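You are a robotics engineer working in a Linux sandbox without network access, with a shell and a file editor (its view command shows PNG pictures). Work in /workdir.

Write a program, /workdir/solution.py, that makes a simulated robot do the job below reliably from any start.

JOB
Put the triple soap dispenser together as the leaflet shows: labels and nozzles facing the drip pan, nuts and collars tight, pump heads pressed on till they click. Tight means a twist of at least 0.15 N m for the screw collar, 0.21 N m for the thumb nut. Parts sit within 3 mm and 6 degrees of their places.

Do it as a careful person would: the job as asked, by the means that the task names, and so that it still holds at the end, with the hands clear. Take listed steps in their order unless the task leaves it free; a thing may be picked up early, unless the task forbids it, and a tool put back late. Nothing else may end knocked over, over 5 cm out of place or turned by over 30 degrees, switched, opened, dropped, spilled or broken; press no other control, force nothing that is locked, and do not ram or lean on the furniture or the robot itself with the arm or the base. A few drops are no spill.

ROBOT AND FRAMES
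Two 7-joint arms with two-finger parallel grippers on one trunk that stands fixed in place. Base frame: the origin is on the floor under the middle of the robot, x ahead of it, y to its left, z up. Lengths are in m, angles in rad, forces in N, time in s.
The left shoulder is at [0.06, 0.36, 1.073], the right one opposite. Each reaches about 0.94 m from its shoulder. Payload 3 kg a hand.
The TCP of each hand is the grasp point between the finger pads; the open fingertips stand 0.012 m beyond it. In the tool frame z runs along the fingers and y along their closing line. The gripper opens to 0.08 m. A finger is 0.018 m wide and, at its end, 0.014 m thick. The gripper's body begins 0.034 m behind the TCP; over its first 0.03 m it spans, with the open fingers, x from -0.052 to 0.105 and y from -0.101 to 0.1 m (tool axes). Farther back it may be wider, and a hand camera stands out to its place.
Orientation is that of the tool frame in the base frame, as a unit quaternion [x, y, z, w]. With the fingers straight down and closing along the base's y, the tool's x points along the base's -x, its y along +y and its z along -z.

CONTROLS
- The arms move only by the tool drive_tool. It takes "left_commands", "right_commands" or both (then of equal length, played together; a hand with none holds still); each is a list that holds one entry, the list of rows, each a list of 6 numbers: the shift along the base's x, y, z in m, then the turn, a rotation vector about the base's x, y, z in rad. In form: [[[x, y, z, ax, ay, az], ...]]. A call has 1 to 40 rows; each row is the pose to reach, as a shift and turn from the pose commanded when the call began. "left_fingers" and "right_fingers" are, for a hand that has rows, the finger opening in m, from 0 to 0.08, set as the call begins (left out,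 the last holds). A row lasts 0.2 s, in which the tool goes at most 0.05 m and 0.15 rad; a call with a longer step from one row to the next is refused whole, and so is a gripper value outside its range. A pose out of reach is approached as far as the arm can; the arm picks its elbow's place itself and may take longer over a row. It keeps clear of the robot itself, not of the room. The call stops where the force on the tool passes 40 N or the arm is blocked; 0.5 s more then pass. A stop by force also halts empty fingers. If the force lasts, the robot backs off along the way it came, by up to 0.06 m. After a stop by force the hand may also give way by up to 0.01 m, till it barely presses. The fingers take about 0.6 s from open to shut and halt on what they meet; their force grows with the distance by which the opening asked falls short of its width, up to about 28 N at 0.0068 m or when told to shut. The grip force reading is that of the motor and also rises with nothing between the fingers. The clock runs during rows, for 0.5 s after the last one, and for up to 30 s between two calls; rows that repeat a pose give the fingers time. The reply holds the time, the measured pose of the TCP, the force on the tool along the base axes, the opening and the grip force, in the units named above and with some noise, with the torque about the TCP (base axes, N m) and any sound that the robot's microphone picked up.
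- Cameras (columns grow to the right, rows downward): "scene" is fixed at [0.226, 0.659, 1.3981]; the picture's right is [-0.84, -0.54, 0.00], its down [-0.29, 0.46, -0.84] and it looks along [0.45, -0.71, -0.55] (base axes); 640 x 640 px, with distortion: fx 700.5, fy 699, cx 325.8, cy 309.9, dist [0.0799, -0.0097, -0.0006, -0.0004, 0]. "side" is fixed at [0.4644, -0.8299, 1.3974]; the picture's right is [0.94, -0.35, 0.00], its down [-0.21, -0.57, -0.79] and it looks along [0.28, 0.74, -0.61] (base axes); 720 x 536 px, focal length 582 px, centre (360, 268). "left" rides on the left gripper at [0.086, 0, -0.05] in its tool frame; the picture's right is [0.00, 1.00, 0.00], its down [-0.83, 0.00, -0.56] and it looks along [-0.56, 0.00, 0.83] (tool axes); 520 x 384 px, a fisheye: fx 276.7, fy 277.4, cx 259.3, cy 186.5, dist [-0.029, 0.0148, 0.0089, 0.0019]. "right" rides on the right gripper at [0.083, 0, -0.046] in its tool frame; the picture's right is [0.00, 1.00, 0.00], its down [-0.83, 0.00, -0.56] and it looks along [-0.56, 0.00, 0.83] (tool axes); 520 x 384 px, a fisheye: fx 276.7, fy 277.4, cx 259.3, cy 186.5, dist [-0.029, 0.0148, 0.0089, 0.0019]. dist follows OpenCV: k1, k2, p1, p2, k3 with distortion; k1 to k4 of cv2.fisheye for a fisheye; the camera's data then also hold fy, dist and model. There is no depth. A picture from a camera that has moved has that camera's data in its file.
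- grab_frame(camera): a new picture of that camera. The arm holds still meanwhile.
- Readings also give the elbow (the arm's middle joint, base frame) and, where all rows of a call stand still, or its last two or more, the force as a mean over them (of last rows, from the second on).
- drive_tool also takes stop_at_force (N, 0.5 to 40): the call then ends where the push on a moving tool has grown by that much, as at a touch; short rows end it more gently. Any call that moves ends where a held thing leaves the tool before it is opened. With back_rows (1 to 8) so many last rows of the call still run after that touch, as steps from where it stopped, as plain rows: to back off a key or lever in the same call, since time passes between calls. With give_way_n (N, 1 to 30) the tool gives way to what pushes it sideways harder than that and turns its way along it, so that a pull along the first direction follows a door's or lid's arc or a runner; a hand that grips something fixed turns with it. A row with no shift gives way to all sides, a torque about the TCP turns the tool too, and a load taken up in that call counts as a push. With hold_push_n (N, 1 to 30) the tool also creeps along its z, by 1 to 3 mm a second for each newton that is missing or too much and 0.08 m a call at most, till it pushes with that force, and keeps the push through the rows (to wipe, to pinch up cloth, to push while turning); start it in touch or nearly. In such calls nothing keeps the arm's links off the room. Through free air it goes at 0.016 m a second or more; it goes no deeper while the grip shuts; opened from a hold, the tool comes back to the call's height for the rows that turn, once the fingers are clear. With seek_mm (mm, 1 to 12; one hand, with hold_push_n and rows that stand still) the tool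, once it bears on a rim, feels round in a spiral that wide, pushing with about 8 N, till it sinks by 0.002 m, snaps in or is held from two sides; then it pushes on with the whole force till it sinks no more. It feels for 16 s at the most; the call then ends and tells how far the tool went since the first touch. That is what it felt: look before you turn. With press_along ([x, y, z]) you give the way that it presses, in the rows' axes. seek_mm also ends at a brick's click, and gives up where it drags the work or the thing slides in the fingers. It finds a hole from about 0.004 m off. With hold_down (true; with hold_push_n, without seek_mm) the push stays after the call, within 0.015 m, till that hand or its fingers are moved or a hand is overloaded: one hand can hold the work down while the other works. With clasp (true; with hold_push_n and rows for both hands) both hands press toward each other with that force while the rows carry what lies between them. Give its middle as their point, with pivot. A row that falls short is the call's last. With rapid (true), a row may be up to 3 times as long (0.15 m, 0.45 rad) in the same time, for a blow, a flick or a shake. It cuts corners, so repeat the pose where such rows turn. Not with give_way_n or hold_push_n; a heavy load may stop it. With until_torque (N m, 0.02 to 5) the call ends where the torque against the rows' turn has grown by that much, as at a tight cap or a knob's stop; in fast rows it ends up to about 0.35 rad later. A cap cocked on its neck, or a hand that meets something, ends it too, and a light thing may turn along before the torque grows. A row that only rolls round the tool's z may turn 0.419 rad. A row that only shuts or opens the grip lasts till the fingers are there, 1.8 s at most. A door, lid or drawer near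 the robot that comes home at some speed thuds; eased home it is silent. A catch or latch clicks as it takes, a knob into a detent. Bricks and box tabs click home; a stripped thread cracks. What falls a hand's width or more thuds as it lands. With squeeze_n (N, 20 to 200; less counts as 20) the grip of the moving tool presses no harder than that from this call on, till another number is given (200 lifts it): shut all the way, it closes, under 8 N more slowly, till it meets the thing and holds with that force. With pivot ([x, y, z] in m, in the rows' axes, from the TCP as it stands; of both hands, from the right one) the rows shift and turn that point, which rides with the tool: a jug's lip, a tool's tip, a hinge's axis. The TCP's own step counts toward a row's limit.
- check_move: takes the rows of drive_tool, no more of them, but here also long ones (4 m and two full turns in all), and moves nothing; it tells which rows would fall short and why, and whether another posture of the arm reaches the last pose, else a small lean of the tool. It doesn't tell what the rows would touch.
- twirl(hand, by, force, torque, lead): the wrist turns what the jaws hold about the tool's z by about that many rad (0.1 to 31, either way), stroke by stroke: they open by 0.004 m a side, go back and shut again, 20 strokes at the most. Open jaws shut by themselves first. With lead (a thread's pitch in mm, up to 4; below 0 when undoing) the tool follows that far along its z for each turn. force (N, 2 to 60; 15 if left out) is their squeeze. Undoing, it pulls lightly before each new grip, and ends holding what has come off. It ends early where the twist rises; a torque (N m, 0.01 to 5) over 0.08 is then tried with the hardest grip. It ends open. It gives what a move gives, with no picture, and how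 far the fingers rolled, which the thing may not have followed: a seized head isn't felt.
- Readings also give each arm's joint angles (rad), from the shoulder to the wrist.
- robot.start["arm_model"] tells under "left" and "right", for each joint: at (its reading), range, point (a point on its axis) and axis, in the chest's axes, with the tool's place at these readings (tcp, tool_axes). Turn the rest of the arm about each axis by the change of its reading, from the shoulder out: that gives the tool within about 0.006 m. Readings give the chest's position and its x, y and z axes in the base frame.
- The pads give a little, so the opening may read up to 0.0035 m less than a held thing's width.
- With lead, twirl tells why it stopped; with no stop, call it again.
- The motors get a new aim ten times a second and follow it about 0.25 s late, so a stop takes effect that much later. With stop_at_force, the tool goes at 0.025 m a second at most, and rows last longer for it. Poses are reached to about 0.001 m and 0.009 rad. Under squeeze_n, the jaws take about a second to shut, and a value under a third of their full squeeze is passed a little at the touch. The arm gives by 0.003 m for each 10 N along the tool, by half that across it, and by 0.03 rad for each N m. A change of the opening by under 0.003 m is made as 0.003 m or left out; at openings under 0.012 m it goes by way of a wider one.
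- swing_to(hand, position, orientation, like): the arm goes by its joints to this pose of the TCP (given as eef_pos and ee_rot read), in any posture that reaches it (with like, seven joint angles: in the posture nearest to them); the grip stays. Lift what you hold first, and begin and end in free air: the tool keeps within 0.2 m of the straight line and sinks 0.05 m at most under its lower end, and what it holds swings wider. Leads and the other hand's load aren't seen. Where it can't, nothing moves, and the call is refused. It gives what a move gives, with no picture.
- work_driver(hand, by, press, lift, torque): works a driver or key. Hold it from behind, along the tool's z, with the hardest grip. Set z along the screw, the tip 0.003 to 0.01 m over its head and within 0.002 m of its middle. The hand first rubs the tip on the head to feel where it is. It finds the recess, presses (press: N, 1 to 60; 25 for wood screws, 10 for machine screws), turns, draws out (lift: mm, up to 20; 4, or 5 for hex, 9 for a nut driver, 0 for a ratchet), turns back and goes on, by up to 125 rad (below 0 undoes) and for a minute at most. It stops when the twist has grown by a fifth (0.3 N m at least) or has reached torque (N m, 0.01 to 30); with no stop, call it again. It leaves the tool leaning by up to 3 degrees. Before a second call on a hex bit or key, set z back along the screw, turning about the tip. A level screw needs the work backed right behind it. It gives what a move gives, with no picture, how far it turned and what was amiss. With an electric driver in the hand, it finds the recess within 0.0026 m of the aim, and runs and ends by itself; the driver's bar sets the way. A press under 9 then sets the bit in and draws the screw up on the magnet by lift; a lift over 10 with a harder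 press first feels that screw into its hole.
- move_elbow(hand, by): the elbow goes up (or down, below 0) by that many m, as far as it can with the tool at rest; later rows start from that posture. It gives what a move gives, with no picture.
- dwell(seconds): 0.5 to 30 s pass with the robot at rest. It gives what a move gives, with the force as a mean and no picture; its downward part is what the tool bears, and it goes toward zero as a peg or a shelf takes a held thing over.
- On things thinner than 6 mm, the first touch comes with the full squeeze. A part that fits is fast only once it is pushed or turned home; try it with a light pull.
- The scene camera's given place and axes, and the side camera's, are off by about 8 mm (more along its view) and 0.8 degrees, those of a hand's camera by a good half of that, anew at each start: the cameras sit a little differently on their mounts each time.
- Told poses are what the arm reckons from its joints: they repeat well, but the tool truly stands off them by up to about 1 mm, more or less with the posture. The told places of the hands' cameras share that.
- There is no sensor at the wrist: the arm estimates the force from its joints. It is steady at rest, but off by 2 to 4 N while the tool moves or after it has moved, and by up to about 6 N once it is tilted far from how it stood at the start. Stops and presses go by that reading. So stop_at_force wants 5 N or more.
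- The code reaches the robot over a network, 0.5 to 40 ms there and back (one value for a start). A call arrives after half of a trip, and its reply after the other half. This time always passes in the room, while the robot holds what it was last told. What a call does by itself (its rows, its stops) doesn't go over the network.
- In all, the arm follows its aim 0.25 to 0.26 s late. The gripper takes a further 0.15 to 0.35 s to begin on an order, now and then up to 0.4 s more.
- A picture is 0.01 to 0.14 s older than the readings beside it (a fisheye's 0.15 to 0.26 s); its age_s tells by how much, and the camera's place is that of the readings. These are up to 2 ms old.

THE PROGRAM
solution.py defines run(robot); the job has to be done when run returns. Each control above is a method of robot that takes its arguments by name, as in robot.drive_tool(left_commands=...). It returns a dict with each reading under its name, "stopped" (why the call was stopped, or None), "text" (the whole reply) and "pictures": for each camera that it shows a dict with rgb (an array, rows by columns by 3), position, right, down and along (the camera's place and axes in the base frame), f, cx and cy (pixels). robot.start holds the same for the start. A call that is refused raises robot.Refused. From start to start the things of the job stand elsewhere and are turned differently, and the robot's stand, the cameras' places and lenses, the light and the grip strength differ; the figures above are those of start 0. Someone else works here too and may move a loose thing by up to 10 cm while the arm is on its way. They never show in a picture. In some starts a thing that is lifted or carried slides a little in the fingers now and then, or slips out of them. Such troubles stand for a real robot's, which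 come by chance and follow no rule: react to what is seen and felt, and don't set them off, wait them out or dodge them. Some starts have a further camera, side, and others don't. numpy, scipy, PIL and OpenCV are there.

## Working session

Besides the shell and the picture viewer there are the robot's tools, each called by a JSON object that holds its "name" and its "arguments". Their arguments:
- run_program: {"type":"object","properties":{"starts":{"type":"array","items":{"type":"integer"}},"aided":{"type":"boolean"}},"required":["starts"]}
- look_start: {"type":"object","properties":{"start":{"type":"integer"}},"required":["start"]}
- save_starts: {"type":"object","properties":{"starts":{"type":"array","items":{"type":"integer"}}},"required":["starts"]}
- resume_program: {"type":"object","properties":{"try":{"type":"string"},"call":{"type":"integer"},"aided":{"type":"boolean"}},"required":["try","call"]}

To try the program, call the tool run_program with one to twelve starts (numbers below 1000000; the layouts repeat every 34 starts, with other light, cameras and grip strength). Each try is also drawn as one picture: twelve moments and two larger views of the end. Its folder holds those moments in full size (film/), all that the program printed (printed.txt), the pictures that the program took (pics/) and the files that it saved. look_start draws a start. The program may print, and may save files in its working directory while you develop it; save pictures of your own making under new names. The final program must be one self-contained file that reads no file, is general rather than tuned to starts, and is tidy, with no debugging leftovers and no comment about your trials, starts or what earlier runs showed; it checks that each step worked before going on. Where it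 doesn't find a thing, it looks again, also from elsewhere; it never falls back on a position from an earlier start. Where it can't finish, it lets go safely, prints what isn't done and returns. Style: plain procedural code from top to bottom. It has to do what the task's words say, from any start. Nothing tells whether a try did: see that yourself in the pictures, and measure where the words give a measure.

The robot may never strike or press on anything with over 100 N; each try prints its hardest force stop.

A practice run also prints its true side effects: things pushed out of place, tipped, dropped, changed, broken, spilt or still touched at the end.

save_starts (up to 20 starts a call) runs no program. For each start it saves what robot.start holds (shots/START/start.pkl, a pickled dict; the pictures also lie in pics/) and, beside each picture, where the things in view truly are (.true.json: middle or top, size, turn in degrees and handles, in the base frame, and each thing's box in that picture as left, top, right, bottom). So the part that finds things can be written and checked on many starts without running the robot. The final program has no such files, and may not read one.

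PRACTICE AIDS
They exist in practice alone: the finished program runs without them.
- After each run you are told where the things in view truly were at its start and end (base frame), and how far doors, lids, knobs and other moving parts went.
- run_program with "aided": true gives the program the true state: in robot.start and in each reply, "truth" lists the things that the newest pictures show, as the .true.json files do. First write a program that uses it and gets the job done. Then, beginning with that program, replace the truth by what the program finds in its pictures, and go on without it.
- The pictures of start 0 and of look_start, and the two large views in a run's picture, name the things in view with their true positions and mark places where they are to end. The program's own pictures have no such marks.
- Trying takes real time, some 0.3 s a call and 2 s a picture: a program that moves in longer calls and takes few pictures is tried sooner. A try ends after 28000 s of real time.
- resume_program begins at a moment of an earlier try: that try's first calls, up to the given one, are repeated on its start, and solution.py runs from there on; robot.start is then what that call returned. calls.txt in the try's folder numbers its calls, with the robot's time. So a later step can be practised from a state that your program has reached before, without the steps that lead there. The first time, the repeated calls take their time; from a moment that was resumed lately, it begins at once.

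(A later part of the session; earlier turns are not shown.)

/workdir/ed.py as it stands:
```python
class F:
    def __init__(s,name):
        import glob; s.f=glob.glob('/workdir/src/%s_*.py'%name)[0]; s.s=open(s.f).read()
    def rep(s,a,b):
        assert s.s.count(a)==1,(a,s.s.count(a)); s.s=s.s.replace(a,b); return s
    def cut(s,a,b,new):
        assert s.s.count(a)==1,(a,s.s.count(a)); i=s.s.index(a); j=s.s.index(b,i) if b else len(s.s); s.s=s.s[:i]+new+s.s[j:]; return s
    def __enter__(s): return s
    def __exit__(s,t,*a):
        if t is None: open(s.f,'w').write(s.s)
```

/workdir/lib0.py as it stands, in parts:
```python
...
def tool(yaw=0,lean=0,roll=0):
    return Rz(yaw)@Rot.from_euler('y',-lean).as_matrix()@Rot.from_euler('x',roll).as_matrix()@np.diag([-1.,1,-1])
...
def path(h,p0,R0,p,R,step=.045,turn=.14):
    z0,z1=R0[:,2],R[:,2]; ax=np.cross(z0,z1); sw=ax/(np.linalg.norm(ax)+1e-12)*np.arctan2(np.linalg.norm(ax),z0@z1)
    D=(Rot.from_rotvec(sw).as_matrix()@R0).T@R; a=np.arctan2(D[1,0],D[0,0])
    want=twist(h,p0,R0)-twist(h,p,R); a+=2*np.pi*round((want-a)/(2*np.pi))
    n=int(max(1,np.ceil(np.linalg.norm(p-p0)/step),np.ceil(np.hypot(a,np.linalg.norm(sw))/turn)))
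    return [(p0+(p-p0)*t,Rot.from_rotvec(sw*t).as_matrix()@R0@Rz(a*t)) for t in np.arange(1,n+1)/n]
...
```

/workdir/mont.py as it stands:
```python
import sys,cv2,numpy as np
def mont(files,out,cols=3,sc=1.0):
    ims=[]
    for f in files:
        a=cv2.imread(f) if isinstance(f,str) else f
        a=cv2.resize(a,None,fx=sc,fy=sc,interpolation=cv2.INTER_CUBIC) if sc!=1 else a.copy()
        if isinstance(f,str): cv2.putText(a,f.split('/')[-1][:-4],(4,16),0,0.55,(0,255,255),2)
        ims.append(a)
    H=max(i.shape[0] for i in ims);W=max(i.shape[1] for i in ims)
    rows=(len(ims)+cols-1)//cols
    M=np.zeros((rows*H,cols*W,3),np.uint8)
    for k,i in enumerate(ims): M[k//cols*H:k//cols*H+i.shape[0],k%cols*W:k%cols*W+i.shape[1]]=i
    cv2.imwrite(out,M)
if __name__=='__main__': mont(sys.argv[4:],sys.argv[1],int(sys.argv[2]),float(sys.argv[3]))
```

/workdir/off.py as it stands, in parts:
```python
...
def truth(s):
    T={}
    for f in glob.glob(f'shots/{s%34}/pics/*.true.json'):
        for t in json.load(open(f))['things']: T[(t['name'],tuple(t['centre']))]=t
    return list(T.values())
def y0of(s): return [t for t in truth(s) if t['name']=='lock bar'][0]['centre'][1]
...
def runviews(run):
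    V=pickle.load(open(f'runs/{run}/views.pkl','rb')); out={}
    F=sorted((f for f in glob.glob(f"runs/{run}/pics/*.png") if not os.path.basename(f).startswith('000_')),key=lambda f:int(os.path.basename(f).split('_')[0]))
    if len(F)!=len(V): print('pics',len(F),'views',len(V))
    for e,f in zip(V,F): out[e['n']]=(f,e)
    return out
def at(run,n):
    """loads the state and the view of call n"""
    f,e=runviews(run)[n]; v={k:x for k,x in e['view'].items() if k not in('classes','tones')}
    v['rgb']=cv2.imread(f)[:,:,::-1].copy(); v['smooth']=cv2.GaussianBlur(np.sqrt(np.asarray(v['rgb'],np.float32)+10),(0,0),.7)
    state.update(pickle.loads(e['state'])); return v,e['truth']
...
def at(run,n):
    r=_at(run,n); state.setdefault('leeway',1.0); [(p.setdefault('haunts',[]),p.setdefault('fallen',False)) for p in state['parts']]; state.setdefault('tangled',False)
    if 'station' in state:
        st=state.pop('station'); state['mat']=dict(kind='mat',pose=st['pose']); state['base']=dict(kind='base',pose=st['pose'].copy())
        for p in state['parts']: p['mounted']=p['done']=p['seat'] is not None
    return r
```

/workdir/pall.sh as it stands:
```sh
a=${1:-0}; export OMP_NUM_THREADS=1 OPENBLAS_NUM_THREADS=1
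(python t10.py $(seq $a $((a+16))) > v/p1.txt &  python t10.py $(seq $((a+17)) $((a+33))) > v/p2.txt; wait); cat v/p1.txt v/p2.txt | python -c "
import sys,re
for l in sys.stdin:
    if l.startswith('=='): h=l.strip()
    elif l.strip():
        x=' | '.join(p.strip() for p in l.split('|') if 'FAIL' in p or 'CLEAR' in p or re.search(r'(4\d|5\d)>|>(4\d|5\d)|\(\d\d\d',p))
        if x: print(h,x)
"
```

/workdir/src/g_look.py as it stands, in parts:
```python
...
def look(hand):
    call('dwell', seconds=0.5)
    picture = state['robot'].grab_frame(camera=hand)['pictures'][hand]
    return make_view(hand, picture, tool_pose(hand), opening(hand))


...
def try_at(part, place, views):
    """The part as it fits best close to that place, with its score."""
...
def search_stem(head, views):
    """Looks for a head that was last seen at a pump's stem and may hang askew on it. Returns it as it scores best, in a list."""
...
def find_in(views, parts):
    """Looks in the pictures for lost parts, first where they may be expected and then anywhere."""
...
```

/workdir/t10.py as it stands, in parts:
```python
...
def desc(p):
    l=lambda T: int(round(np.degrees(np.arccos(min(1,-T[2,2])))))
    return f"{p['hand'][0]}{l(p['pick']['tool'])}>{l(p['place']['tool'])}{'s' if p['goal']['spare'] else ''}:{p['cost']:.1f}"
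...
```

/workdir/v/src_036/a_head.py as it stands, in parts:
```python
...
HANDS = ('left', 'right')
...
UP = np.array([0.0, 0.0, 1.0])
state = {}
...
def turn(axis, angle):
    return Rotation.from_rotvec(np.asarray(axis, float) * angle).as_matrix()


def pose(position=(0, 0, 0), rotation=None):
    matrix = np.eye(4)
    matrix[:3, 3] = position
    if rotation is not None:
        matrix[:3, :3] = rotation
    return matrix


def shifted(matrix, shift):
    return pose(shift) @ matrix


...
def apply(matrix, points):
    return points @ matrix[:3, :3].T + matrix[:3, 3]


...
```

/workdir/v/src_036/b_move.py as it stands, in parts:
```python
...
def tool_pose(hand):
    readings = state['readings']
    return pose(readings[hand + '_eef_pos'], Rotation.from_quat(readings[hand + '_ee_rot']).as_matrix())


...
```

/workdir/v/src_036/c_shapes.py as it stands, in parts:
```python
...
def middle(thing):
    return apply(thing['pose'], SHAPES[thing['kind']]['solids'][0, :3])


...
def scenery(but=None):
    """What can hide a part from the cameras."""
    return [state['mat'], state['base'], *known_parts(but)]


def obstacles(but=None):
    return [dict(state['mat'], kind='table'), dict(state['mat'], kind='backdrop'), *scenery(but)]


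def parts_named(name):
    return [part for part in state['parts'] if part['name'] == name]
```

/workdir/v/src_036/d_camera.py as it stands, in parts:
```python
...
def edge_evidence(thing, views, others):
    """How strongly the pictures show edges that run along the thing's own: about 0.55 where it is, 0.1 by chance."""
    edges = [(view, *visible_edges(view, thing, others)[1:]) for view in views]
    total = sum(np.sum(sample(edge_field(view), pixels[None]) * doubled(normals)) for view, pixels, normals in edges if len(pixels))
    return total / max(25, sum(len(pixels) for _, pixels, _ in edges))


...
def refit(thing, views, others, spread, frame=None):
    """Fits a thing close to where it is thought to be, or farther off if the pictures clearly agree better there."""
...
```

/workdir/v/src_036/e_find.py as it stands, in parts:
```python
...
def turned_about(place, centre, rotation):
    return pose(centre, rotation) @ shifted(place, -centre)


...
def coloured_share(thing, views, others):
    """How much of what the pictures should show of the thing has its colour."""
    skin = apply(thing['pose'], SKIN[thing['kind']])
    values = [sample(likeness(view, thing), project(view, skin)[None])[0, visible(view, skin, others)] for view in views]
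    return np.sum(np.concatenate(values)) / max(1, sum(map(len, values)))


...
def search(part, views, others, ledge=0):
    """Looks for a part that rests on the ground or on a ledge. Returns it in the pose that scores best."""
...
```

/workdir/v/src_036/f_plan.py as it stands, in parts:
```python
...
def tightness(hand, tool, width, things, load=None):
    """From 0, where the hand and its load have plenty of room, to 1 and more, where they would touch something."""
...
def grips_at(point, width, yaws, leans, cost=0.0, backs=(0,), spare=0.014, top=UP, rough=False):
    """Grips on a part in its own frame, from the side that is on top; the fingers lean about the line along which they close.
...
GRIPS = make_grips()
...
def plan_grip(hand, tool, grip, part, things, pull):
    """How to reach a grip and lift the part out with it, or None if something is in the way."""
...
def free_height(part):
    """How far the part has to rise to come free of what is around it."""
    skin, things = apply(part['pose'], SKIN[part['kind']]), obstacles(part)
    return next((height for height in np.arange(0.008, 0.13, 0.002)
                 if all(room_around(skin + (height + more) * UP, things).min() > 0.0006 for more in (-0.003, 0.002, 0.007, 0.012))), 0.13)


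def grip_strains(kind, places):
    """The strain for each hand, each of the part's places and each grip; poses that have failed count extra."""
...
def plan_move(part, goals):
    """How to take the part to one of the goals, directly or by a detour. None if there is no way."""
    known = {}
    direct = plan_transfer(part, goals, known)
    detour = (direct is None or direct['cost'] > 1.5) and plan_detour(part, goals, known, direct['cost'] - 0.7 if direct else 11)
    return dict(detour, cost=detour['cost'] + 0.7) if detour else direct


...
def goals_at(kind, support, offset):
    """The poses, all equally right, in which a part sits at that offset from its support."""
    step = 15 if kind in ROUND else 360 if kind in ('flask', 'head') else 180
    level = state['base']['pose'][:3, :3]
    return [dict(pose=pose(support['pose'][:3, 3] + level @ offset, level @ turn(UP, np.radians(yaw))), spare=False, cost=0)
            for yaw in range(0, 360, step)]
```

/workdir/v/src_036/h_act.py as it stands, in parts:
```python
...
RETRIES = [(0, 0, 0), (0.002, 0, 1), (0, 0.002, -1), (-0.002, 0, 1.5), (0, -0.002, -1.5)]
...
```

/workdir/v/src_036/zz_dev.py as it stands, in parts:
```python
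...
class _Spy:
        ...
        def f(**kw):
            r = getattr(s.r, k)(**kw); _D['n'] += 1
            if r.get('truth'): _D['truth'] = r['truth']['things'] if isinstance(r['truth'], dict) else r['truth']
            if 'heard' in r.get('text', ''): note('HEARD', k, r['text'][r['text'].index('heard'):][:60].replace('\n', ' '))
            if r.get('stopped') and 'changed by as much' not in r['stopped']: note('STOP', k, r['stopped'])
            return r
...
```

```bash
cd /workdir && cat > e.py <<'EOF'
from ed import F
with F('g') as f:
    f.cut('def search_stem(head, views):','def find_in(views, parts):','''def search_stem(head, views):
    """Scored poses in which a head may hang askew on a pump's stem, if it was last seen at one."""
    tops = [apply(pump['pose'], 0.03 * UP) for pump in parts_named('pump') if pump['mounted']]
    tops = [top for top in tops if np.linalg.norm(top - head['pose'][:3, 3]) < 0.03]
    turns = Rotation.from_euler('zyz', list(itertools.product(range(-60, 61, 12), (-28, -52), range(0, 360, 15))), degrees=True)
    places = [pose(top, rotation) @ pose(-0.004 * UP) for top in tops for rotation in turns.as_matrix()]
    places.sort(key=lambda place: -coloured_share(dict(head, pose=place), views, scenery()))
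    trials = [try_at(dict(head, fallen=False), place, views) for place in places[:12]]
    return [dict(trial, score=trial['score'] * (coloured_share(trial, views, scenery()) - 0.7) / 0.15) for trial in trials if trial['score'] > 0]


''')
    f.rep('''        if part['lost']:
            found = max([search(part, views, scenery()), *trials], key=score_of)''','''        if part['lost']:
            if part['kind'] == 'head' and trials:
                trials += search_stem(part, views)
            found = max([search(part, views, scenery()), *trials], key=score_of)''')
with F('h') as f:
    f.rep('''    trial, others = dict(part), scenery(part)
    tilt = 0.08 if part['kind'] == 'head' else 0.005
    share = refit(trial, views, others, (spread, spread, 0.0005 if len(views) == 1 else spread, tilt, tilt, 0.04))
    colour''','''    others, fits = scenery(part), []
    tilt = 0.08 if part['kind'] == 'head' else 0.005
    for yaw in (0, 0.17, -0.17, 0.34, -0.34) if part['kind'] == 'head' and part['fast'] else (0,):
        trial = dict(part, pose=turned_about(part['pose'], middle(part), turn(UP, yaw)))
        share = refit(trial, views, others, (spread, spread, 0.0005 if len(views) == 1 else spread, tilt, tilt, 0.04))
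        fits.append((edge_evidence(trial, views, others), share, trial))
    evidence, share, trial = max(fits, key=lambda entry: entry[0] + 0.04 * (entry is fits[0]))
    colour''')
    f.rep("share, colour, edge_evidence(trial, views, others), 1000","share, colour, evidence, 1000")
    f.rep("colour < 0.3 and edge_evidence(trial, views, others) < 0.18","colour < 0.3 and evidence < 0.18")
    f.rep('''    # Feeling around swivels a head in the fingers, so it is first tried without.
    for may_feel, (x, y, turns) in itertools.product((False, True) if kind == 'head' else (True,), RETRIES):
''','''    for x, y, turns in RETRIES:
''')
    f.rep('''        if may_feel and (0.0012''','''        # Feeling around would swivel a head in the fingers.
        if kind != 'head' and (0.0012''')
    f.rep('''    swung = [tool_pose(hand) @ pose(rotation=turn((0, 1, 0), angle)) @ plan['held'] for angle in (0.85, -0.85, 0.45, -0.45)]
''','')
    f.rep("mounted=mounted, haunts=swung * (part['kind'] == 'head'))","mounted=mounted, haunts=[])")
    f.rep('''[look(hand)], 0.0015)
    part['haunts'] = []
''','''[look(hand)], 0.0015)
''')
with F('f') as f:
    f.rep("0.0084, (0, 180), both + steep, 0.4, (0, 0.005))]","0.0084, (0, 180), both + steep, 0.4, (0, 0.005), rough=True)]")
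EOF
PYTHONPATH=. python e.py; time sh pall.sh
```

```text
== 0 -0.1 cond l0>0s:4.1 l55>35s:2.5 r0>0:0.0 (4s)
== 2 0.0 cond l0>0s:3.4 l36>57:2.4 (4s) | sham l0>0s:3.6 l55>35:2.4 (5s)
== 3 -0.2 body l33>57s:2.9 r0>0:0.0
== 4 0.05 sham l33>57s:2.6 l0>0:0.0
== 5 0.0 nut CLEAR r18>18s:1.3 r24>24:1.5 (7s)
== 6 0.0 sham l33>57s:3.0 l0>0:0.0
== 7 -0.1 cond l33>57s:2.6 r0>0:0.0
== 8 -0.1 cond l0>0s:3.0 l56>35:2.0 (3s)
== 10 0.0 sham l0>0s:4.3 r33>57s:2.6 l0>0:0.0 (5s)
== 13 0.0 body l0>0s:4.1 l33>57s:2.6 r0>0:0.0
== 14 0.0 sham l0>0s:4.1 l33>57s:2.6 l0>0:0.0 (6s)
== 15 0.0 body l0>0s:4.1 l33>57s:2.6 r0>0:0.0 (3s)
== 17 0.0 sham l0>0s:4.1 l55>35s:2.5 l0>0:0.0 (4s)
== 18 0.0 body l0>0s:2.9 l33>57:1.9
== 19 0.05 cond l0>0s:3.4 l36>57:2.4 (5s)
== 23 0.0 sham l0>0s:4.1 l33>57s:2.6 l0>0:0.0 (4s)
== 24 -0.05 body l45>45:2.4
== 26 0.0 head r45>45:2.7 (3s)
== 27 0.0 body l36>57s:3.6 r0>0:0.0
== 28 0.0 body l0>0s:4.2 l33>57s:2.7 r0>0:0.0 (3s)
== 33 0.0 sham l0>0s:3.4 l55>35:2.4 (5s)
real	8m1.360s
user	14m57.066s
sys	0m13.948s
```

```bash
cd /workdir; for f in runs/0{22,23,24,25,28,29,31,32,33,36}_*/log.txt; do n=$(grep -c "slipped" $f); w=$(grep -E "no way to move|nowhere|FAIL" $f | sed 's/^[0-9]* t[0-9]* //' | sort | uniq -c | cut -c1-150 | tr '\n' ';'); [ -n "$w" ] && echo "$f slips=$n $w"; done; cat stress.py
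```

```text
runs/022_start2/log.txt slips=1       9 MISHAP there is no way to move the nut;
runs/022_start4/log.txt slips=0      12 MISHAP there is no way to move the head;
runs/022_start5/log.txt slips=0       8 MISHAP there is no way to move the bar;
runs/022_start6/log.txt slips=0       8 MISHAP there is no way to move the bar;
runs/022_start9/log.txt slips=4       4 MISHAP there is no way to move the nut;
runs/028_start35/log.txt slips=2       7 MISHAP there is no way to move the bar;
runs/028_start39/log.txt slips=3       7 MISHAP there is no way to move the bar;
runs/028_start46/log.txt slips=12       2 FAIL head there is no way to move the head;      9 MISHAP there is no way to move the head;
runs/028_start54/log.txt slips=6       1 FAIL head there is no way to move the head;      4 MISHAP there is no way to move the head;
runs/028_start55/log.txt slips=8       2 FAIL head there is no way to move the head;      7 MISHAP there is no way to move the head;      1 MISHAP there is no way to move the pan;
runs/028_start56/log.txt slips=6       2 FAIL pump the pump is nowhere to be seen;      4 MISHAP the pump is nowhere to be seen;
runs/028_start59/log.txt slips=11       1 FAIL head the head is nowhere to be seen;      1 FAIL head there is no way to move the head;      2 MISHAP the head is nowhere to be seen;      2 MISHAP there is no way to move the head;
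runs/028_start63/log.txt slips=11       2 FAIL pump there is no way to move the pump;      7 MISHAP there is no way to move the pump;
runs/028_start66/log.txt slips=11       1 FAIL nut there is no way to move the nut;      4 MISHAP there is no way to move the nut;
runs/029_start45/log.txt slips=1      10 MISHAP there is no way to move the collar;
runs/029_start60/log.txt slips=0       1 MISHAP there is no way to move the bar;
runs/031_start70/log.txt slips=9       2 FAIL head there is no way to move the head;      6 MISHAP there is no way to move the head;
runs/031_start71/log.txt slips=9       1 FAIL conditioner tries;      1 FAIL head there is no way to move the head;      3 MISHAP there is no way to move the head;
runs/031_start72/log.txt slips=14       1 FAIL head there is no way to move the head;      5 MISHAP there is no way to move the head;
runs/031_start75/log.txt slips=14       2 FAIL head there is no way to move the head;      8 MISHAP there is no way to move the head;
runs/031_start78/log.txt slips=13       1 FAIL head there is no way to move the head;      4 MISHAP there is no way to move the head;
runs/031_start81/log.txt slips=8       1 FAIL shampoo there is no way to move the shampoo;      3 MISHAP there is no way to move the shampoo;
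runs/031_start84/log.txt slips=14       1 FAIL collar there is no way to move the collar;      1 FAIL head tries;      3 MISHAP there is no way to move the collar;
runs/031_start93/log.txt slips=14       2 FAIL head tries;      3 MISHAP there is no way to move the head;
runs/032_start102/log.txt slips=2      19 MISHAP there is no way to move the head;
runs/032_start120/log.txt slips=1       2 MISHAP there is no way to move the head;
runs/033_start108/log.txt slips=2      19 MISHAP there is no way to move the pump;
runs/033_start60/log.txt slips=1       1 MISHAP there is no way to move the bar;
runs/036_start142/log.txt slips=1       1 MISHAP the head is nowhere to be seen;      5 MISHAP there is no way to move the head;
runs/036_start153/log.txt slips=0       1 MISHAP there is no way to move the head;
_S = {'left': None, 'seen': set(), 'rng': None, 'p': .65}
_move, _take_hold, _locate, _note = move, take_hold, locate, note
def note(*a):
    _D['last'] = a[1] if a[0] == 'MISHAP' else None
    _note(*a)
def take_hold(hand, part, grip):
    r = _take_hold(hand, part, grip)
    if _S['rng'] is None: _S['rng'] = np.random.default_rng(int(1e4 * state['robot'].start['left_eef_pos'][0]))
    _S['left'] = _S['rng'].uniform(.9, 4.0) if part['number'] not in _S['seen'] and _S['rng'].random() < _S['p'] else None
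    _S['seen'].add(part['number']); _S['t'] = _S['left']
    return r
def move(hand, *targets, step=0.045, angle_step=0.14, **options):
    plan = state['carrying']
    if not plan or _S['left'] is None or options: 
        if plan: _S['left'] = None
        return _move(hand, *targets, step=step, angle_step=angle_step, **options)
    poses = []
    for a, b in zip((state['aim'][hand], *targets), targets): poses += between(hand, a, b, step, angle_step)
    if _S['left'] > .2 * len(poses) + .3:
        _S['left'] -= .2 * len(poses) + .5
        return _move(hand, *targets, step=step, angle_step=angle_step)
    k = int(np.clip(_S['left'] / .2 - 2, 0, len(poses) - 1)); _S['left'] = None
    if k: _move(hand, poses[k - 1], step=step, angle_step=angle_step)
    _move(hand, poses[min(k + 3, len(poses) - 1)], step=step, angle_step=angle_step, fingers=min(.08, max(.012, plan['grip']['width'] + .005)))
    set_fingers(hand, min(.08, max(.012, plan['grip']['width'] + .005)))
    plan['part']['_drop'] = (_D['n'], _S['t'])
    return 'the held thing left the tool'
def locate(part):
    d = part.pop('_drop', None); at = part['pose']; _locate(part)
    if d:
        inv = np.linalg.inv(state['mat']['pose'])
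        note('DROP', part['name'], d[0], '%.1f' % d[1], 'from', apply(inv, middle(dict(part, pose=at))), 'LOST' if part['lost'] else 'at %s z%.2f' % (_f(apply(inv, middle(part))), part['pose'][2, 2]), against_truth(part))
def install(name, support, offset):
    if not support.get('fake'):
        try:
            misses = 0
            for _ in range(5):
                try: return persist(fill_seat, name, support, offset, tries=2)
                except Mishap as m:
                    misses += 'nowhere' in str(m) or 'no way' in str(m)
                    if misses > 1 or 'nowhere' in str(m): raise
            raise Mishap('tries')
        except Mishap as m: note('FAIL', name, str(m)); print('FAIL', name, str(m)[:30])
    P = sorted([p for p in parts_named(name) if not p['done']], key=lambda p: not p['fallen'])
    P[0].update(done=True, missing=True)
    return dict(pose=goals_at(P[0]['kind'], support, offset)[0]['pose'], fake=True)grep: runs/024_*/log.txt: No such file or directory
grep: runs/024_*/log.txt: No such file or directory
grep: runs/025_*/log.txt: No such file or directory
grep: runs/025_*/log.txt: No such file or directory
```

```bash
cd /workdir && for f in runs/0{29,32,33,36}_*/log.txt; do awk -v F=$(basename $(dirname $f)) '/PLAN/{p=$4" "$5" "$7" w"$NF; n0=$1; st=""} /gripped/{g=$1} / held /{st=st"h"} /slipped/{print F, $1, "dcalls", $1-g, st, p}' $f; done; python - <<'EOF'
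import glob
for r in ('029','032','033','036'):
    fs=glob.glob(f'/workdir/runs/{r}_*/log.txt'); print(r,len(fs),sum(open(f).read().count('gripped') for f in fs))
EOF
```

```text
029_start42 194 dcalls 1 h body wash 0.55 w0.0255
029_start44 267 dcalls 2 h shampoo left seat w0.0255
029_start45 560 dcalls 3 hh collar left seat w0.0353
029_start48 435 dcalls 3 hh pump right seat w0.0135
029_start48 611 dcalls 2 h pump left seat w0.0135
029_start58 194 dcalls 1 h conditioner left seat w0.0255
032_start102 277 dcalls 2 h bar right seat w0.0438
032_start102 1054 dcalls 3 h head right seat w0.0233
032_start120 686 dcalls 3 hh head right seat w0.0084
032_start121 217 dcalls 4 h conditioner left spare w0.0255
032_start121 706 dcalls 3 h head right seat w0.0084
033_start108 170 dcalls 1 h body wash 0.57 w0.0255
033_start108 492 dcalls 3 hh pump right seat w0.0135
033_start121 179 dcalls 2 h bar left spare w0.0406
033_start121 230 dcalls 2 h body wash 0.42 w0.0255
033_start121 258 dcalls 1 h body wash 0.42 w0.0255
033_start60 119 dcalls 1 h grate left seat w0.0052
033_start67 216 dcalls 3 h shampoo left spare w0.048
036_start137 98 dcalls 3 h pan left seat w0.0023
036_start142 1963 dcalls 27 hhhhh head right seat w0.0628
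036_start147 680 dcalls 3 h collar left seat w0.0353
029 12 237
032 12 236
033 10 193
036 10 202
```

```bash
cd /workdir && cat > t67.py <<'EOF'
from off import *
import re
def cases():
    for f in sorted(glob.glob('runs/0[23][12368]_*/log.txt')):
        run=f.split('/')[1]
        if run[:3] not in('028','031','032','033','036'): continue
        seen=set()
        for l in open(f):
            m=re.match(r'(\d+) t\d+ MISHAP there is no way to move the (head|pump|nut|collar)',l)
            if m: yield run,int(m[1]),m[2]
def load(run,n):
    R=runviews(run); k=max(k for k in R if k<=n); at(run,k)
    for p in state['parts']: p.setdefault('fast',False)
    return k
if __name__=='__main__':
  done=set(); C=[]
  for run,n,kind in cases():
    try: V=pickle.load(open(f'runs/{run}/views.pkl','rb'))
    except Exception: continue
    L=open(f'runs/{run}/log.txt').read().split('\n')
    # state is saved at looks; the part's pose is there although it is flagged lost
    e=[e for e in V if e['n']>n][:1]
    if not e: continue
    S=pickle.loads(e[0]['state'])
    if 'mat' not in S: continue
    for p in S['parts']:
        if p['kind']==kind and not p['done'] and p['pose'] is not None and p['lost'] and not p['missing']:
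            loc=apply(np.linalg.inv(S['mat']['pose']),middle(p)); key=(run,p['number'])
            if key in done: continue
            done.add(key); C.append((run,e[0]['n'],p['number']))
            R=np.linalg.inv(S['mat']['pose'])@p['pose']
            print(run,e[0]['n'],kind,p['number'],loc.round(3),'x-axis',R[:3,0].round(2),'z',R[:3,2].round(2))
  pickle.dump(C,open('v/stuck.pkl','wb'))
EOF
python t67.py; python - <<'EOF'
import sys; sys.path.insert(0,'/workdir')
import os; os.chdir('/workdir')
from off import *
ys=np.array([(t['centre'][0]-.765,t['centre'][1]-y0of(s)) for s in range(34) for t in truth(s) if 'collar' in t['name']])
print(np.percentile(ys,[0,10,50,90,100],axis=0))
EOF
```

```text
028_start46 1422 head 13 [ 0.146  0.164 -0.   ] x-axis [ 0.97  0.17 -0.17] z [ 0.18 -0.98  0.03]
028_start46 1422 head 14 [-0.033 -0.199  0.012] x-axis [-0.3  -0.94  0.16] z [ 0.96 -0.29  0.05]
028_start54 985 head 12 [-0.117 -0.29   0.01 ] x-axis [0.97 0.01 0.23] z [-0.23 -0.02  0.97]
028_start55 973 head 12 [-0.113 -0.208  0.011] x-axis [-0.61  0.78  0.13] z [-0.77 -0.63  0.12]
028_start55 973 head 14 [-0.028 -0.29   0.011] x-axis [0.98 0.02 0.18] z [-0.18 -0.05  0.98]
028_start59 1150 head 13 [ 0.046 -0.285  0.011] x-axis [0.97 0.11 0.21] z [-0.2  -0.05  0.98]
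028_start59 1150 head 14 [-0.012 -0.287  0.01 ] x-axis [0.86 0.47 0.21] z [-0.18 -0.12  0.98]
028_start63 981 pump 9 [ 0.011 -0.253  0.012] x-axis [0.  0.1 1. ] z [-0.04 -0.99  0.1 ]
028_start66 602 nut 16 [ 0.036 -0.257  0.012] x-axis [-0.8  0.6 -0. ] z [0. 0. 1.]
031_start70 1088 head 12 [0.024 0.119 0.019] x-axis [-0.11  0.99  0.  ] z [ 0. -0.  1.]
031_start70 1088 head 14 [-0.072 -0.252  0.013] x-axis [ 0.25  0.97 -0.03] z [-0.03 -0.02 -1.  ]
031_start71 1357 head 14 [-0.018 -0.181  0.013] x-axis [ 0.98 -0.09  0.16] z [-0.16  0.    0.99]
031_start72 1340 head 13 [ 0.034 -0.167  0.008] x-axis [0.99 0.   0.16] z [-0.16 -0.05  0.99]
031_start75 1621 head 13 [-0.079 -0.184  0.013] x-axis [0.91 0.41 0.  ] z [-0.  0. -1.]
031_start75 1621 head 14 [-0.053 -0.163  0.005] x-axis [ 0.97 -0.25 -0.  ] z [ 0. -0.  1.]
031_start78 1323 head 14 [-0.065 -0.197  0.013] x-axis [ 0.8 -0.6  0. ] z [ 0. -0. -1.]
031_start84 1046 collar 5 [0.058 0.127 0.008] x-axis [ 0.96  0.29 -0.  ] z [ 0. -0.  1.]
031_start93 1296 head 12 [ 0.026 -0.252  0.01 ] x-axis [ 0.78 -0.59  0.22] z [-0.18  0.14  0.97]
031_start93 1296 head 13 [-0.054 -0.279  0.012] x-axis [0.92 0.35 0.17] z [-0.37  0.92  0.1 ]
032_start102 1077 head 14 [-0.043 -0.241  0.011] x-axis [-0.32 -0.95 -0.  ] z [ 0.  0. -1.]
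032_start120 809 head 13 [-0.117 -0.178  0.011] x-axis [ 0.68 -0.72  0.1 ] z [0.71 0.69 0.11]
033_start108 513 pump 10 [-0.02  -0.161  0.011] x-axis [0.12 0.02 0.99] z [-0.98 -0.14  0.12]
036_start142 1986 head 12 [-0.149 -0.027  0.012] x-axis [ 0.34 -0.92  0.17] z [-0.94 -0.34  0.05]
036_start142 1986 head 13 [-0.01  -0.112  0.019] x-axis [-1.   -0.04  0.  ] z [-0.04  1.    0.  ]
036_start153 860 head 14 [ 0.061 -0.253  0.008] x-axis [-0.36  0.93  0.  ] z [ 0. -0.  1.]
[[-0.136   0.245 ]
 [-0.1149  0.2652]
 [-0.0255  0.315 ]
 [ 0.055   0.3659]
 [ 0.069   0.369 ]]
```

```bash
cd /workdir && cat > t68.py <<'EOF'
from off import *
from t10 import desc
C=pickle.load(open('v/stuck.pkl','rb'))
sel=C[int(sys.argv[1])::2]
shifts=eval(sys.argv[2])
for run,n,num in sel:
    out=[]
    for dy in shifts:
        at(run,n); [p.setdefault('fast',False) for p in state['parts']]; state['setbacks']=[]; state['leeway']=1.1
        part=state['parts'][num]; part['lost']=False; loc=apply(np.linalg.inv(state['mat']['pose']),middle(part))
        for t in (state['base'],*[p for p in state['parts'] if p['mounted']]):
            if t is not part: t['pose']=shifted(t['pose'],(0,dy,0))
        k=part['kind']; B=state['base']
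        off={'head':(0,0,.152),'pump':(0,0,.128),'nut':(0,-.13,.1175),'collar':(0,0,.1215)}[k]
        # a free seat: take mounted parts of this kind away
        for p in state['parts']:
            if p['kind']==k and p is not part and p['mounted']: p['lost']=True
        t0=time.time(); pl=plan_move(part,goals_at(k,B,np.array(off)))
        out.append('%.2f %s'%(dy,desc(pl) if pl else '--'))
        if pl: break
    print(run,k,num,loc[:2].round(3),' | '.join(out),flush=True)
EOF
export OMP_NUM_THREADS=1; (python t68.py 0 "(0,.05,.075,.1)" > v/a.txt & python t68.py 1 "(0,.05,.075,.1)" > v/b.txt; wait); sort v/a.txt v/b.txt
```

```text
028_start46 head 13 [0.146 0.164] 0.00 -- | 0.05 -- | 0.07 -- | 0.10 --
028_start46 head 14 [-0.033 -0.199] 0.00 -- | 0.05 -- | 0.07 -- | 0.10 --
028_start54 head 12 [-0.117 -0.29 ] 0.00 r1>1s:2.1
028_start55 head 12 [-0.113 -0.208] 0.00 -- | 0.05 -- | 0.07 -- | 0.10 --
028_start55 head 14 [-0.028 -0.29 ] 0.00 r3>3s:2.1
028_start59 head 13 [ 0.046 -0.285] 0.00 r13>13s:2.8
028_start59 head 14 [-0.012 -0.287] 0.00 r36>24:2.2
028_start63 pump 9 [ 0.011 -0.253] 0.00 -- | 0.05 -- | 0.07 -- | 0.10 --
028_start66 nut 16 [ 0.036 -0.257] 0.00 -- | 0.05 -- | 0.07 -- | 0.10 --
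031_start70 head 12 [0.024 0.119] 0.00 -- | 0.05 -- | 0.07 -- | 0.10 --
031_start70 head 14 [-0.072 -0.252] 0.00 -- | 0.05 -- | 0.07 -- | 0.10 --
031_start71 head 14 [-0.018 -0.181] 0.00 -- | 0.05 -- | 0.07 -- | 0.10 r46>45s:3.6
031_start72 head 13 [ 0.034 -0.167] 0.00 -- | 0.05 -- | 0.07 -- | 0.10 --
031_start75 head 13 [-0.079 -0.184] 0.00 -- | 0.05 -- | 0.07 -- | 0.10 --
031_start75 head 14 [-0.053 -0.163] 0.00 -- | 0.05 -- | 0.07 -- | 0.10 r35>35s:3.1
031_start78 head 14 [-0.065 -0.197] 0.00 -- | 0.05 -- | 0.07 -- | 0.10 --
031_start84 collar 5 [0.058 0.127] 0.00 -- | 0.05 -- | 0.07 -- | 0.10 --
031_start93 head 12 [ 0.026 -0.252] 0.00 -- | 0.05 -- | 0.07 -- | 0.10 --
031_start93 head 13 [-0.054 -0.279] 0.00 r51>51s:6.9
032_start102 head 14 [-0.043 -0.241] 0.00 -- | 0.05 -- | 0.07 -- | 0.10 --
032_start120 head 13 [-0.117 -0.178] 0.00 -- | 0.05 -- | 0.07 -- | 0.10 --
033_start108 pump 10 [-0.02  -0.161] 0.00 -- | 0.05 -- | 0.07 -- | 0.10 r14>14s:4.4
036_start142 head 12 [-0.149 -0.027] 0.00 l5>5s:5.2
036_start142 head 13 [-0.01  -0.112] 0.00 -- | 0.05 -- | 0.07 -- | 0.10 --
036_start153 head 14 [ 0.061 -0.253] 0.00 r0>0s:2.2
```

```bash
cd /workdir && export OMP_NUM_THREADS=1; (python t68.py 0 "(.13,.2)" > v/a.txt & python t68.py 1 "(.13,.2)" > v/b.txt; wait); sort v/a.txt v/b.txt; cat v/f_plan_with_rake.py | sed -n '/def plan_rak/,/^def goals_at/p' | head -70
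```

```text
028_start46 head 13 [0.146 0.164] 0.13 -- | 0.20 --
028_start46 head 14 [-0.033 -0.199] 0.13 -- | 0.20 --
028_start54 head 12 [-0.117 -0.29 ] 0.13 r1>1s:2.1
028_start55 head 12 [-0.113 -0.208] 0.13 -- | 0.20 --
028_start55 head 14 [-0.028 -0.29 ] 0.13 r3>3s:2.1
028_start59 head 13 [ 0.046 -0.285] 0.13 r13>13s:2.6
028_start59 head 14 [-0.012 -0.287] 0.13 r36>24:2.2
028_start63 pump 9 [ 0.011 -0.253] 0.13 -- | 0.20 --
028_start66 nut 16 [ 0.036 -0.257] 0.13 -- | 0.20 --
031_start70 head 12 [0.024 0.119] 0.13 -- | 0.20 --
031_start70 head 14 [-0.072 -0.252] 0.13 -- | 0.20 --
031_start71 head 14 [-0.018 -0.181] 0.13 r24>24s:3.0
031_start72 head 13 [ 0.034 -0.167] 0.13 -- | 0.20 --
031_start75 head 13 [-0.079 -0.184] 0.13 -- | 0.20 --
031_start75 head 14 [-0.053 -0.163] 0.13 r35>35s:3.0
031_start78 head 14 [-0.065 -0.197] 0.13 -- | 0.20 --
031_start84 collar 5 [0.058 0.127] 0.13 -- | 0.20 --
031_start93 head 12 [ 0.026 -0.252] 0.13 -- | 0.20 --
031_start93 head 13 [-0.054 -0.279] 0.13 r51>51s:7.3
032_start102 head 14 [-0.043 -0.241] 0.13 -- | 0.20 --
032_start120 head 13 [-0.117 -0.178] 0.13 -- | 0.20 --
033_start108 pump 10 [-0.02  -0.161] 0.13 r14>14s:4.4
036_start142 head 12 [-0.149 -0.027] 0.13 l4>4s:4.7
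036_start142 head 13 [-0.01  -0.112] 0.13 -- | 0.20 r33>57s:3.4
036_start153 head 14 [ 0.061 -0.253] 0.13 r0>0s:2.1
def plan_raking(part):
    """How to draw a part that can't be gripped to where there is more room for the hand, or None."""
    things, skin = obstacles(part), apply(part['pose'], SKIN[part['kind']]) + 0.003 * UP
    point = np.r_[middle(part)[:2], skin[:, 2].min() + 0.02]
    least = min(0, room_around(skin, things).min()) - 0.0005
    strokes = [length * turn(UP, angle)[:, 0] for angle in np.radians(range(0, 360, 20)) for length in (0.04, 0.08)]
    strokes = [stroke for stroke in strokes if ground_height(point + stroke) < point[2] and -0.19 < apply(
        np.linalg.inv(state['mat']['pose']), point + stroke)[0] and all(
            room_around(skin + share * stroke, things).min() > least for share in np.linspace(0.1, 1, 10))]
    rated = sorted([(openness(point + stroke, things), stroke) for stroke in strokes], key=lambda entry: -entry[0])
    now = openness(point, things)
    return next(filter(None, (plan_stroke(part, stroke, things) for room, stroke in rated if room > now)), None)


def goals_at(kind, support, offset):
```

```bash
cd /workdir && cp src/f_plan.py v/f_before_rough.py && cat > e.py <<'EOF'
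from ed import F
with F('f') as f:
    f.rep('''        + [grip for side in (1, -1)
           for grip in grips_at((0, 0, 0.0098), 0.0195, (0, 180), both + steep, 0.3, (0.004, 0.008), top=(0, side, 0), rough=True)],''',
'''        + [grip for side in (1, -1) for point, width in (((0, 0, 0.0098), 0.0195), ((-0.036, 0, 0.017), 0.0055))
           for grip in grips_at(point, width, (0, 180), both + steep + (30, -30), 0.3, (0.004, 0.008), top=(0, side, 0), rough=True)]
        + [grip for point, width, yaws in (((0, 0, 0.005), 0.02, around), ((-0.036, 0, 0.015), 0.0084, (0, 180)))
           for grip in grips_at(point, width, yaws, both + (30, -30), 0.3, (0.006, 0.01), top=-UP + 1e-6, rough=True)],''')
EOF
PYTHONPATH=. python e.py; export OMP_NUM_THREADS=1; (python t68.py 0 "(0,.1)" > v/a.txt & python t68.py 1 "(0,.1)" > v/b.txt; wait); sort v/a.txt v/b.txt
```

```text
028_start46 head 13 [0.146 0.164] 0.00 -- | 0.10 --
028_start46 head 14 [-0.033 -0.199] 0.00 -- | 0.10 --
028_start54 head 12 [-0.117 -0.29 ] 0.00 r1>1s:2.1
028_start55 head 12 [-0.113 -0.208] 0.00 -- | 0.10 --
028_start55 head 14 [-0.028 -0.29 ] 0.00 r3>3s:2.1
028_start59 head 13 [ 0.046 -0.285] 0.00 r13>13s:2.8
028_start59 head 14 [-0.012 -0.287] 0.00 r36>24:2.2
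028_start63 pump 9 [ 0.011 -0.253] 0.00 -- | 0.10 --
028_start66 nut 16 [ 0.036 -0.257] 0.00 -- | 0.10 --
031_start70 head 12 [0.024 0.119] 0.00 -- | 0.10 --
031_start70 head 14 [-0.072 -0.252] 0.00 -- | 0.10 --
031_start71 head 14 [-0.018 -0.181] 0.00 -- | 0.10 r46>45s:3.6
031_start72 head 13 [ 0.034 -0.167] 0.00 -- | 0.10 --
031_start75 head 13 [-0.079 -0.184] 0.00 -- | 0.10 r30>30s:8.2
031_start75 head 14 [-0.053 -0.163] 0.00 -- | 0.10 r35>35s:3.1
031_start78 head 14 [-0.065 -0.197] 0.00 -- | 0.10 --
031_start84 collar 5 [0.058 0.127] 0.00 -- | 0.10 --
031_start93 head 12 [ 0.026 -0.252] 0.00 -- | 0.10 --
031_start93 head 13 [-0.054 -0.279] 0.00 r51>51s:6.9
032_start102 head 14 [-0.043 -0.241] 0.00 -- | 0.10 --
032_start120 head 13 [-0.117 -0.178] 0.00 -- | 0.10 --
033_start108 pump 10 [-0.02  -0.161] 0.00 -- | 0.10 r14>14s:4.4
036_start142 head 12 [-0.149 -0.027] 0.00 l5>5s:5.2
036_start142 head 13 [-0.01  -0.112] 0.00 -- | 0.10 --
036_start153 head 14 [ 0.061 -0.253] 0.00 r0>0s:2.2
```

```bash
cd /workdir && sed -i 's/top=-UP + 1e-6/top=(0, 0.001, -1)/' src/f_plan.py && cat > t69.py <<'EOF'
from off import *
from t10 import desc
C=pickle.load(open('v/stuck.pkl','rb'))
for run,n,num in C:
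  if f'{run}:{num}' in sys.argv[2:]:
    at(run,n); [p.setdefault('fast',False) for p in state['parts']]; state['setbacks']=[]; state['leeway']=1.0
    part=state['parts'][num]; part['lost']=False; loc=apply(np.linalg.inv(state['mat']['pose']),middle(part)); dy=float(sys.argv[1])
    for t in (state['base'],*[p for p in state['parts'] if p['mounted']]):
        if t is not part: t['pose']=shifted(t['pose'],(0,dy,0))
    things=obstacles(part); G=GRIPS[part['kind']]; S=grip_strains(part['kind'],[part['pose']])[:,0]; res=[]
    for h,hand in enumerate(HANDS):
        for i,g in enumerate(G):
            if np.isfinite(S[h,i]): res.append((tightness(hand,part['pose']@g['tool'],g['open'],things),hand,i))
    res.sort(); rise=free_height(part); print(run,num,loc.round(3),'rise',rise,len(res))
    for t,hand,i in res[:5]:
        g=G[i]; tool=part['pose']@g['tool']
        print('   %.2f'%t,hand,g['width'],g['rough'],tool[:3,2].round(2),'plan',bool(plan_grip(hand,tool,g,part,things,rise)),[th['kind'] for th in things if tightness(hand,tool,g['open'],[th])>=1])
EOF
python t69.py 0 031_start70:14 031_start70:12 031_start93:12 032_start102:14 032_start120:13 028_start63:9 028_start66:16 031_start84:5 028_start46:13; python t69.py .1 031_start72:13 031_start78:14 028_start46:14 028_start55:12
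```

```text
028_start46 13 [ 0.146  0.164 -0.   ] rise 0.066 8
   4.16 left 0.0195 True [ 0.57  0.08 -0.82] plan False ['table', 'backdrop', 'base', 'bar', 'nut']
   4.16 left 0.0195 True [ 0.57  0.08 -0.82] plan False ['table', 'backdrop', 'bar', 'nut']
   4.17 left 0.0195 True [ 0.57  0.08 -0.82] plan False ['table', 'backdrop', 'base', 'bar', 'nut']
   4.17 left 0.0195 True [ 0.57  0.08 -0.82] plan False ['table', 'backdrop', 'bar', 'nut']
   4.18 left 0.0195 True [ 0.73  0.11 -0.68] plan False ['table', 'backdrop', 'base', 'bar']
028_start63 9 [ 0.011 -0.253  0.012] rise 0.008 74
   1.30 right 0.0145 False [ 0.01  0.25 -0.97] plan False ['mat']
   1.31 right 0.003 True [ 0.4  -0.11 -0.91] plan False ['mat']
   1.31 right 0.003 True [ 0.4  -0.11 -0.91] plan False ['mat']
   1.32 right 0.003 True [ 0.2  -0.1  -0.97] plan False ['mat']
   1.32 right 0.003 True [ 0.2  -0.1  -0.97] plan False ['mat']
028_start66 16 [ 0.036 -0.257  0.012] rise 0.008 588
   1.28 right 0.0273 False [ 0.26  0.66 -0.71] plan False ['table', 'mat', 'pump']
   1.28 right 0.0273 False [ 0.26  0.66 -0.71] plan False ['table', 'mat', 'pump']
   1.28 right 0.0273 False [ 0.05  0.4  -0.91] plan False ['mat', 'pump']
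   1.28 right 0.0273 False [ 0.05  0.4  -0.91] plan False ['mat', 'pump']
   1.29 right 0.0273 False [ 0.09  0.7  -0.71] plan False ['table', 'mat', 'pump']
031_start70 12 [0.024 0.119 0.019] rise 0.10400000000000001 1461
   1.92 left 0.0233 False [-0.  0. -1.] plan False ['base', 'flask', 'bar', 'collar', 'head']
   1.92 left 0.0233 False [-0.  0. -1.] plan False ['base', 'flask', 'bar', 'collar', 'head']
   1.92 left 0.0233 False [-0.  0. -1.] plan False ['base', 'flask', 'bar', 'collar', 'head']
   1.92 left 0.0233 False [-0.  0. -1.] plan False ['base', 'flask', 'bar', 'collar', 'head']
   1.95 left 0.0233 False [-0.  0. -1.] plan False ['base', 'flask', 'bar', 'collar', 'head']
031_start70 14 [-0.072 -0.252  0.013] rise 0.008 954
   0.64 right 0.0084 True [ 0.02  0.18 -0.98] plan True []
   0.64 right 0.0084 True [ 0.02  0.18 -0.98] plan True []
   0.92 right 0.0084 True [ 0.08  0.38 -0.92] plan True []
   0.94 right 0.0084 True [ 0.08  0.38 -0.92] plan True []
   1.08 right 0.0084 True [ 0.1   0.47 -0.88] plan False ['table']
031_start84 5 [0.058 0.127 0.008] rise 0.008 484
   1.69 left 0.0353 False [-0.  0. -1.] plan False ['backdrop', 'mat', 'base', 'bar']
   1.69 left 0.0353 False [-0.  0. -1.] plan False ['mat', 'base', 'bar']
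   1.69 left 0.0353 False [-0.  0. -1.] plan False ['backdrop', 'mat', 'base', 'bar', 'nut']
   1.69 left 0.0353 False [-0.  0. -1.] plan False ['mat', 'base', 'nut']
   1.76 left 0.0353 False [-0.  0. -1.] plan False ['backdrop', 'mat', 'base', 'bar']
031_start93 12 [ 0.026 -0.252  0.01 ] rise 0.008 1152
   1.32 right 0.0628 True [ 0.51  0.66 -0.55] plan False ['table', 'mat']
   1.32 right 0.0628 True [ 0.51  0.66 -0.55] plan False ['table', 'mat']
   1.32 right 0.0628 True [ 0.51  0.66 -0.55] plan False ['table', 'mat']
   1.32 right 0.0628 True [ 0.51  0.66 -0.55] plan False ['table', 'mat']
   1.32 right 0.0628 True [ 0.51  0.66 -0.55] plan False ['table', 'mat']
032_start102 14 [-0.043 -0.241  0.011] rise 0.008 851
   1.21 right 0.02 True [-0.11 -0.17 -0.98] plan False ['mat']
   1.21 right 0.02 True [-0.11 -0.17 -0.98] plan False ['mat']
   1.27 right 0.02 True [ 0. -0. -1.] plan False ['mat']
   1.27 right 0.02 True [ 0. -0. -1.] plan False ['mat']
   1.27 right 0.02 True [ 0. -0. -1.] plan False ['mat', 'bar']
032_start120 13 [-0.117 -0.178  0.011] rise 0.008 908
   1.10 right 0.0195 True [ 0.41 -0.29 -0.87] plan False ['table']
   1.23 right 0.0195 True [ 0.41 -0.29 -0.87] plan False ['table', 'mat', 'base']
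   1.28 left 0.0628 False [ 0.08  0.07 -0.99] plan False ['mat']
   1.28 left 0.0628 False [ 0.08  0.07 -0.99] plan False ['mat']
   1.28 right 0.0628 False [ 0.08  0.07 -0.99] plan False ['mat']
028_start46 14 [-0.033 -0.199  0.012] rise 0.008 386
   1.29 right 0.0628 False [ 0.03 -0.09 -1.  ] plan False ['mat']
   1.29 right 0.0628 False [ 0.03 -0.09 -1.  ] plan False ['mat']
   1.33 right 0.0628 False [ 0.03 -0.09 -1.  ] plan False ['mat']
   1.33 right 0.0628 False [ 0.03 -0.09 -1.  ] plan False ['mat']
   1.34 right 0.0628 False [ 0.03 -0.09 -1.  ] plan False ['mat']
028_start55 12 [-0.113 -0.208  0.011] rise 0.008 296
   1.38 right 0.0628 False [-0.23  0.09 -0.97] plan False ['mat']
   1.38 right 0.0628 False [-0.23  0.09 -0.97] plan False ['mat']
   1.40 right 0.0628 False [-0.63 -0.48 -0.62] plan False ['table', 'mat']
   1.40 right 0.0628 False [-0.63 -0.48 -0.62] plan False ['table', 'mat']
   1.42 right 0.0628 False [-0.23  0.09 -0.97] plan False ['table', 'mat']
031_start72 13 [ 0.034 -0.167  0.008] rise 0.008 1394
   1.25 right 0.0628 True [-0.06  0.05 -1.  ] plan False ['mat']
   1.25 right 0.0628 True [-0.06  0.05 -1.  ] plan False ['mat']
   1.26 right 0.0628 True [-0.06  0.05 -1.  ] plan False ['mat']
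   1.26 right 0.0628 True [-0.06  0.05 -1.  ] plan False ['mat']
   1.33 right 0.0233 False [ 0.53 -0.06 -0.84] plan False ['table', 'mat']
031_start78 14 [-0.065 -0.197  0.013] rise 0.008 1061
   1.22 left 0.02 True [ 0.07 -0.49 -0.87] plan False ['mat']
   1.22 left 0.02 True [ 0.07 -0.49 -0.87] plan False ['mat']
   1.22 right 0.02 True [ 0.07 -0.49 -0.87] plan False ['mat']
   1.22 right 0.02 True [ 0.07 -0.49 -0.87] plan False ['mat']
   1.27 right 0.02 True [-0.25  0.32 -0.91] plan False ['mat']
```

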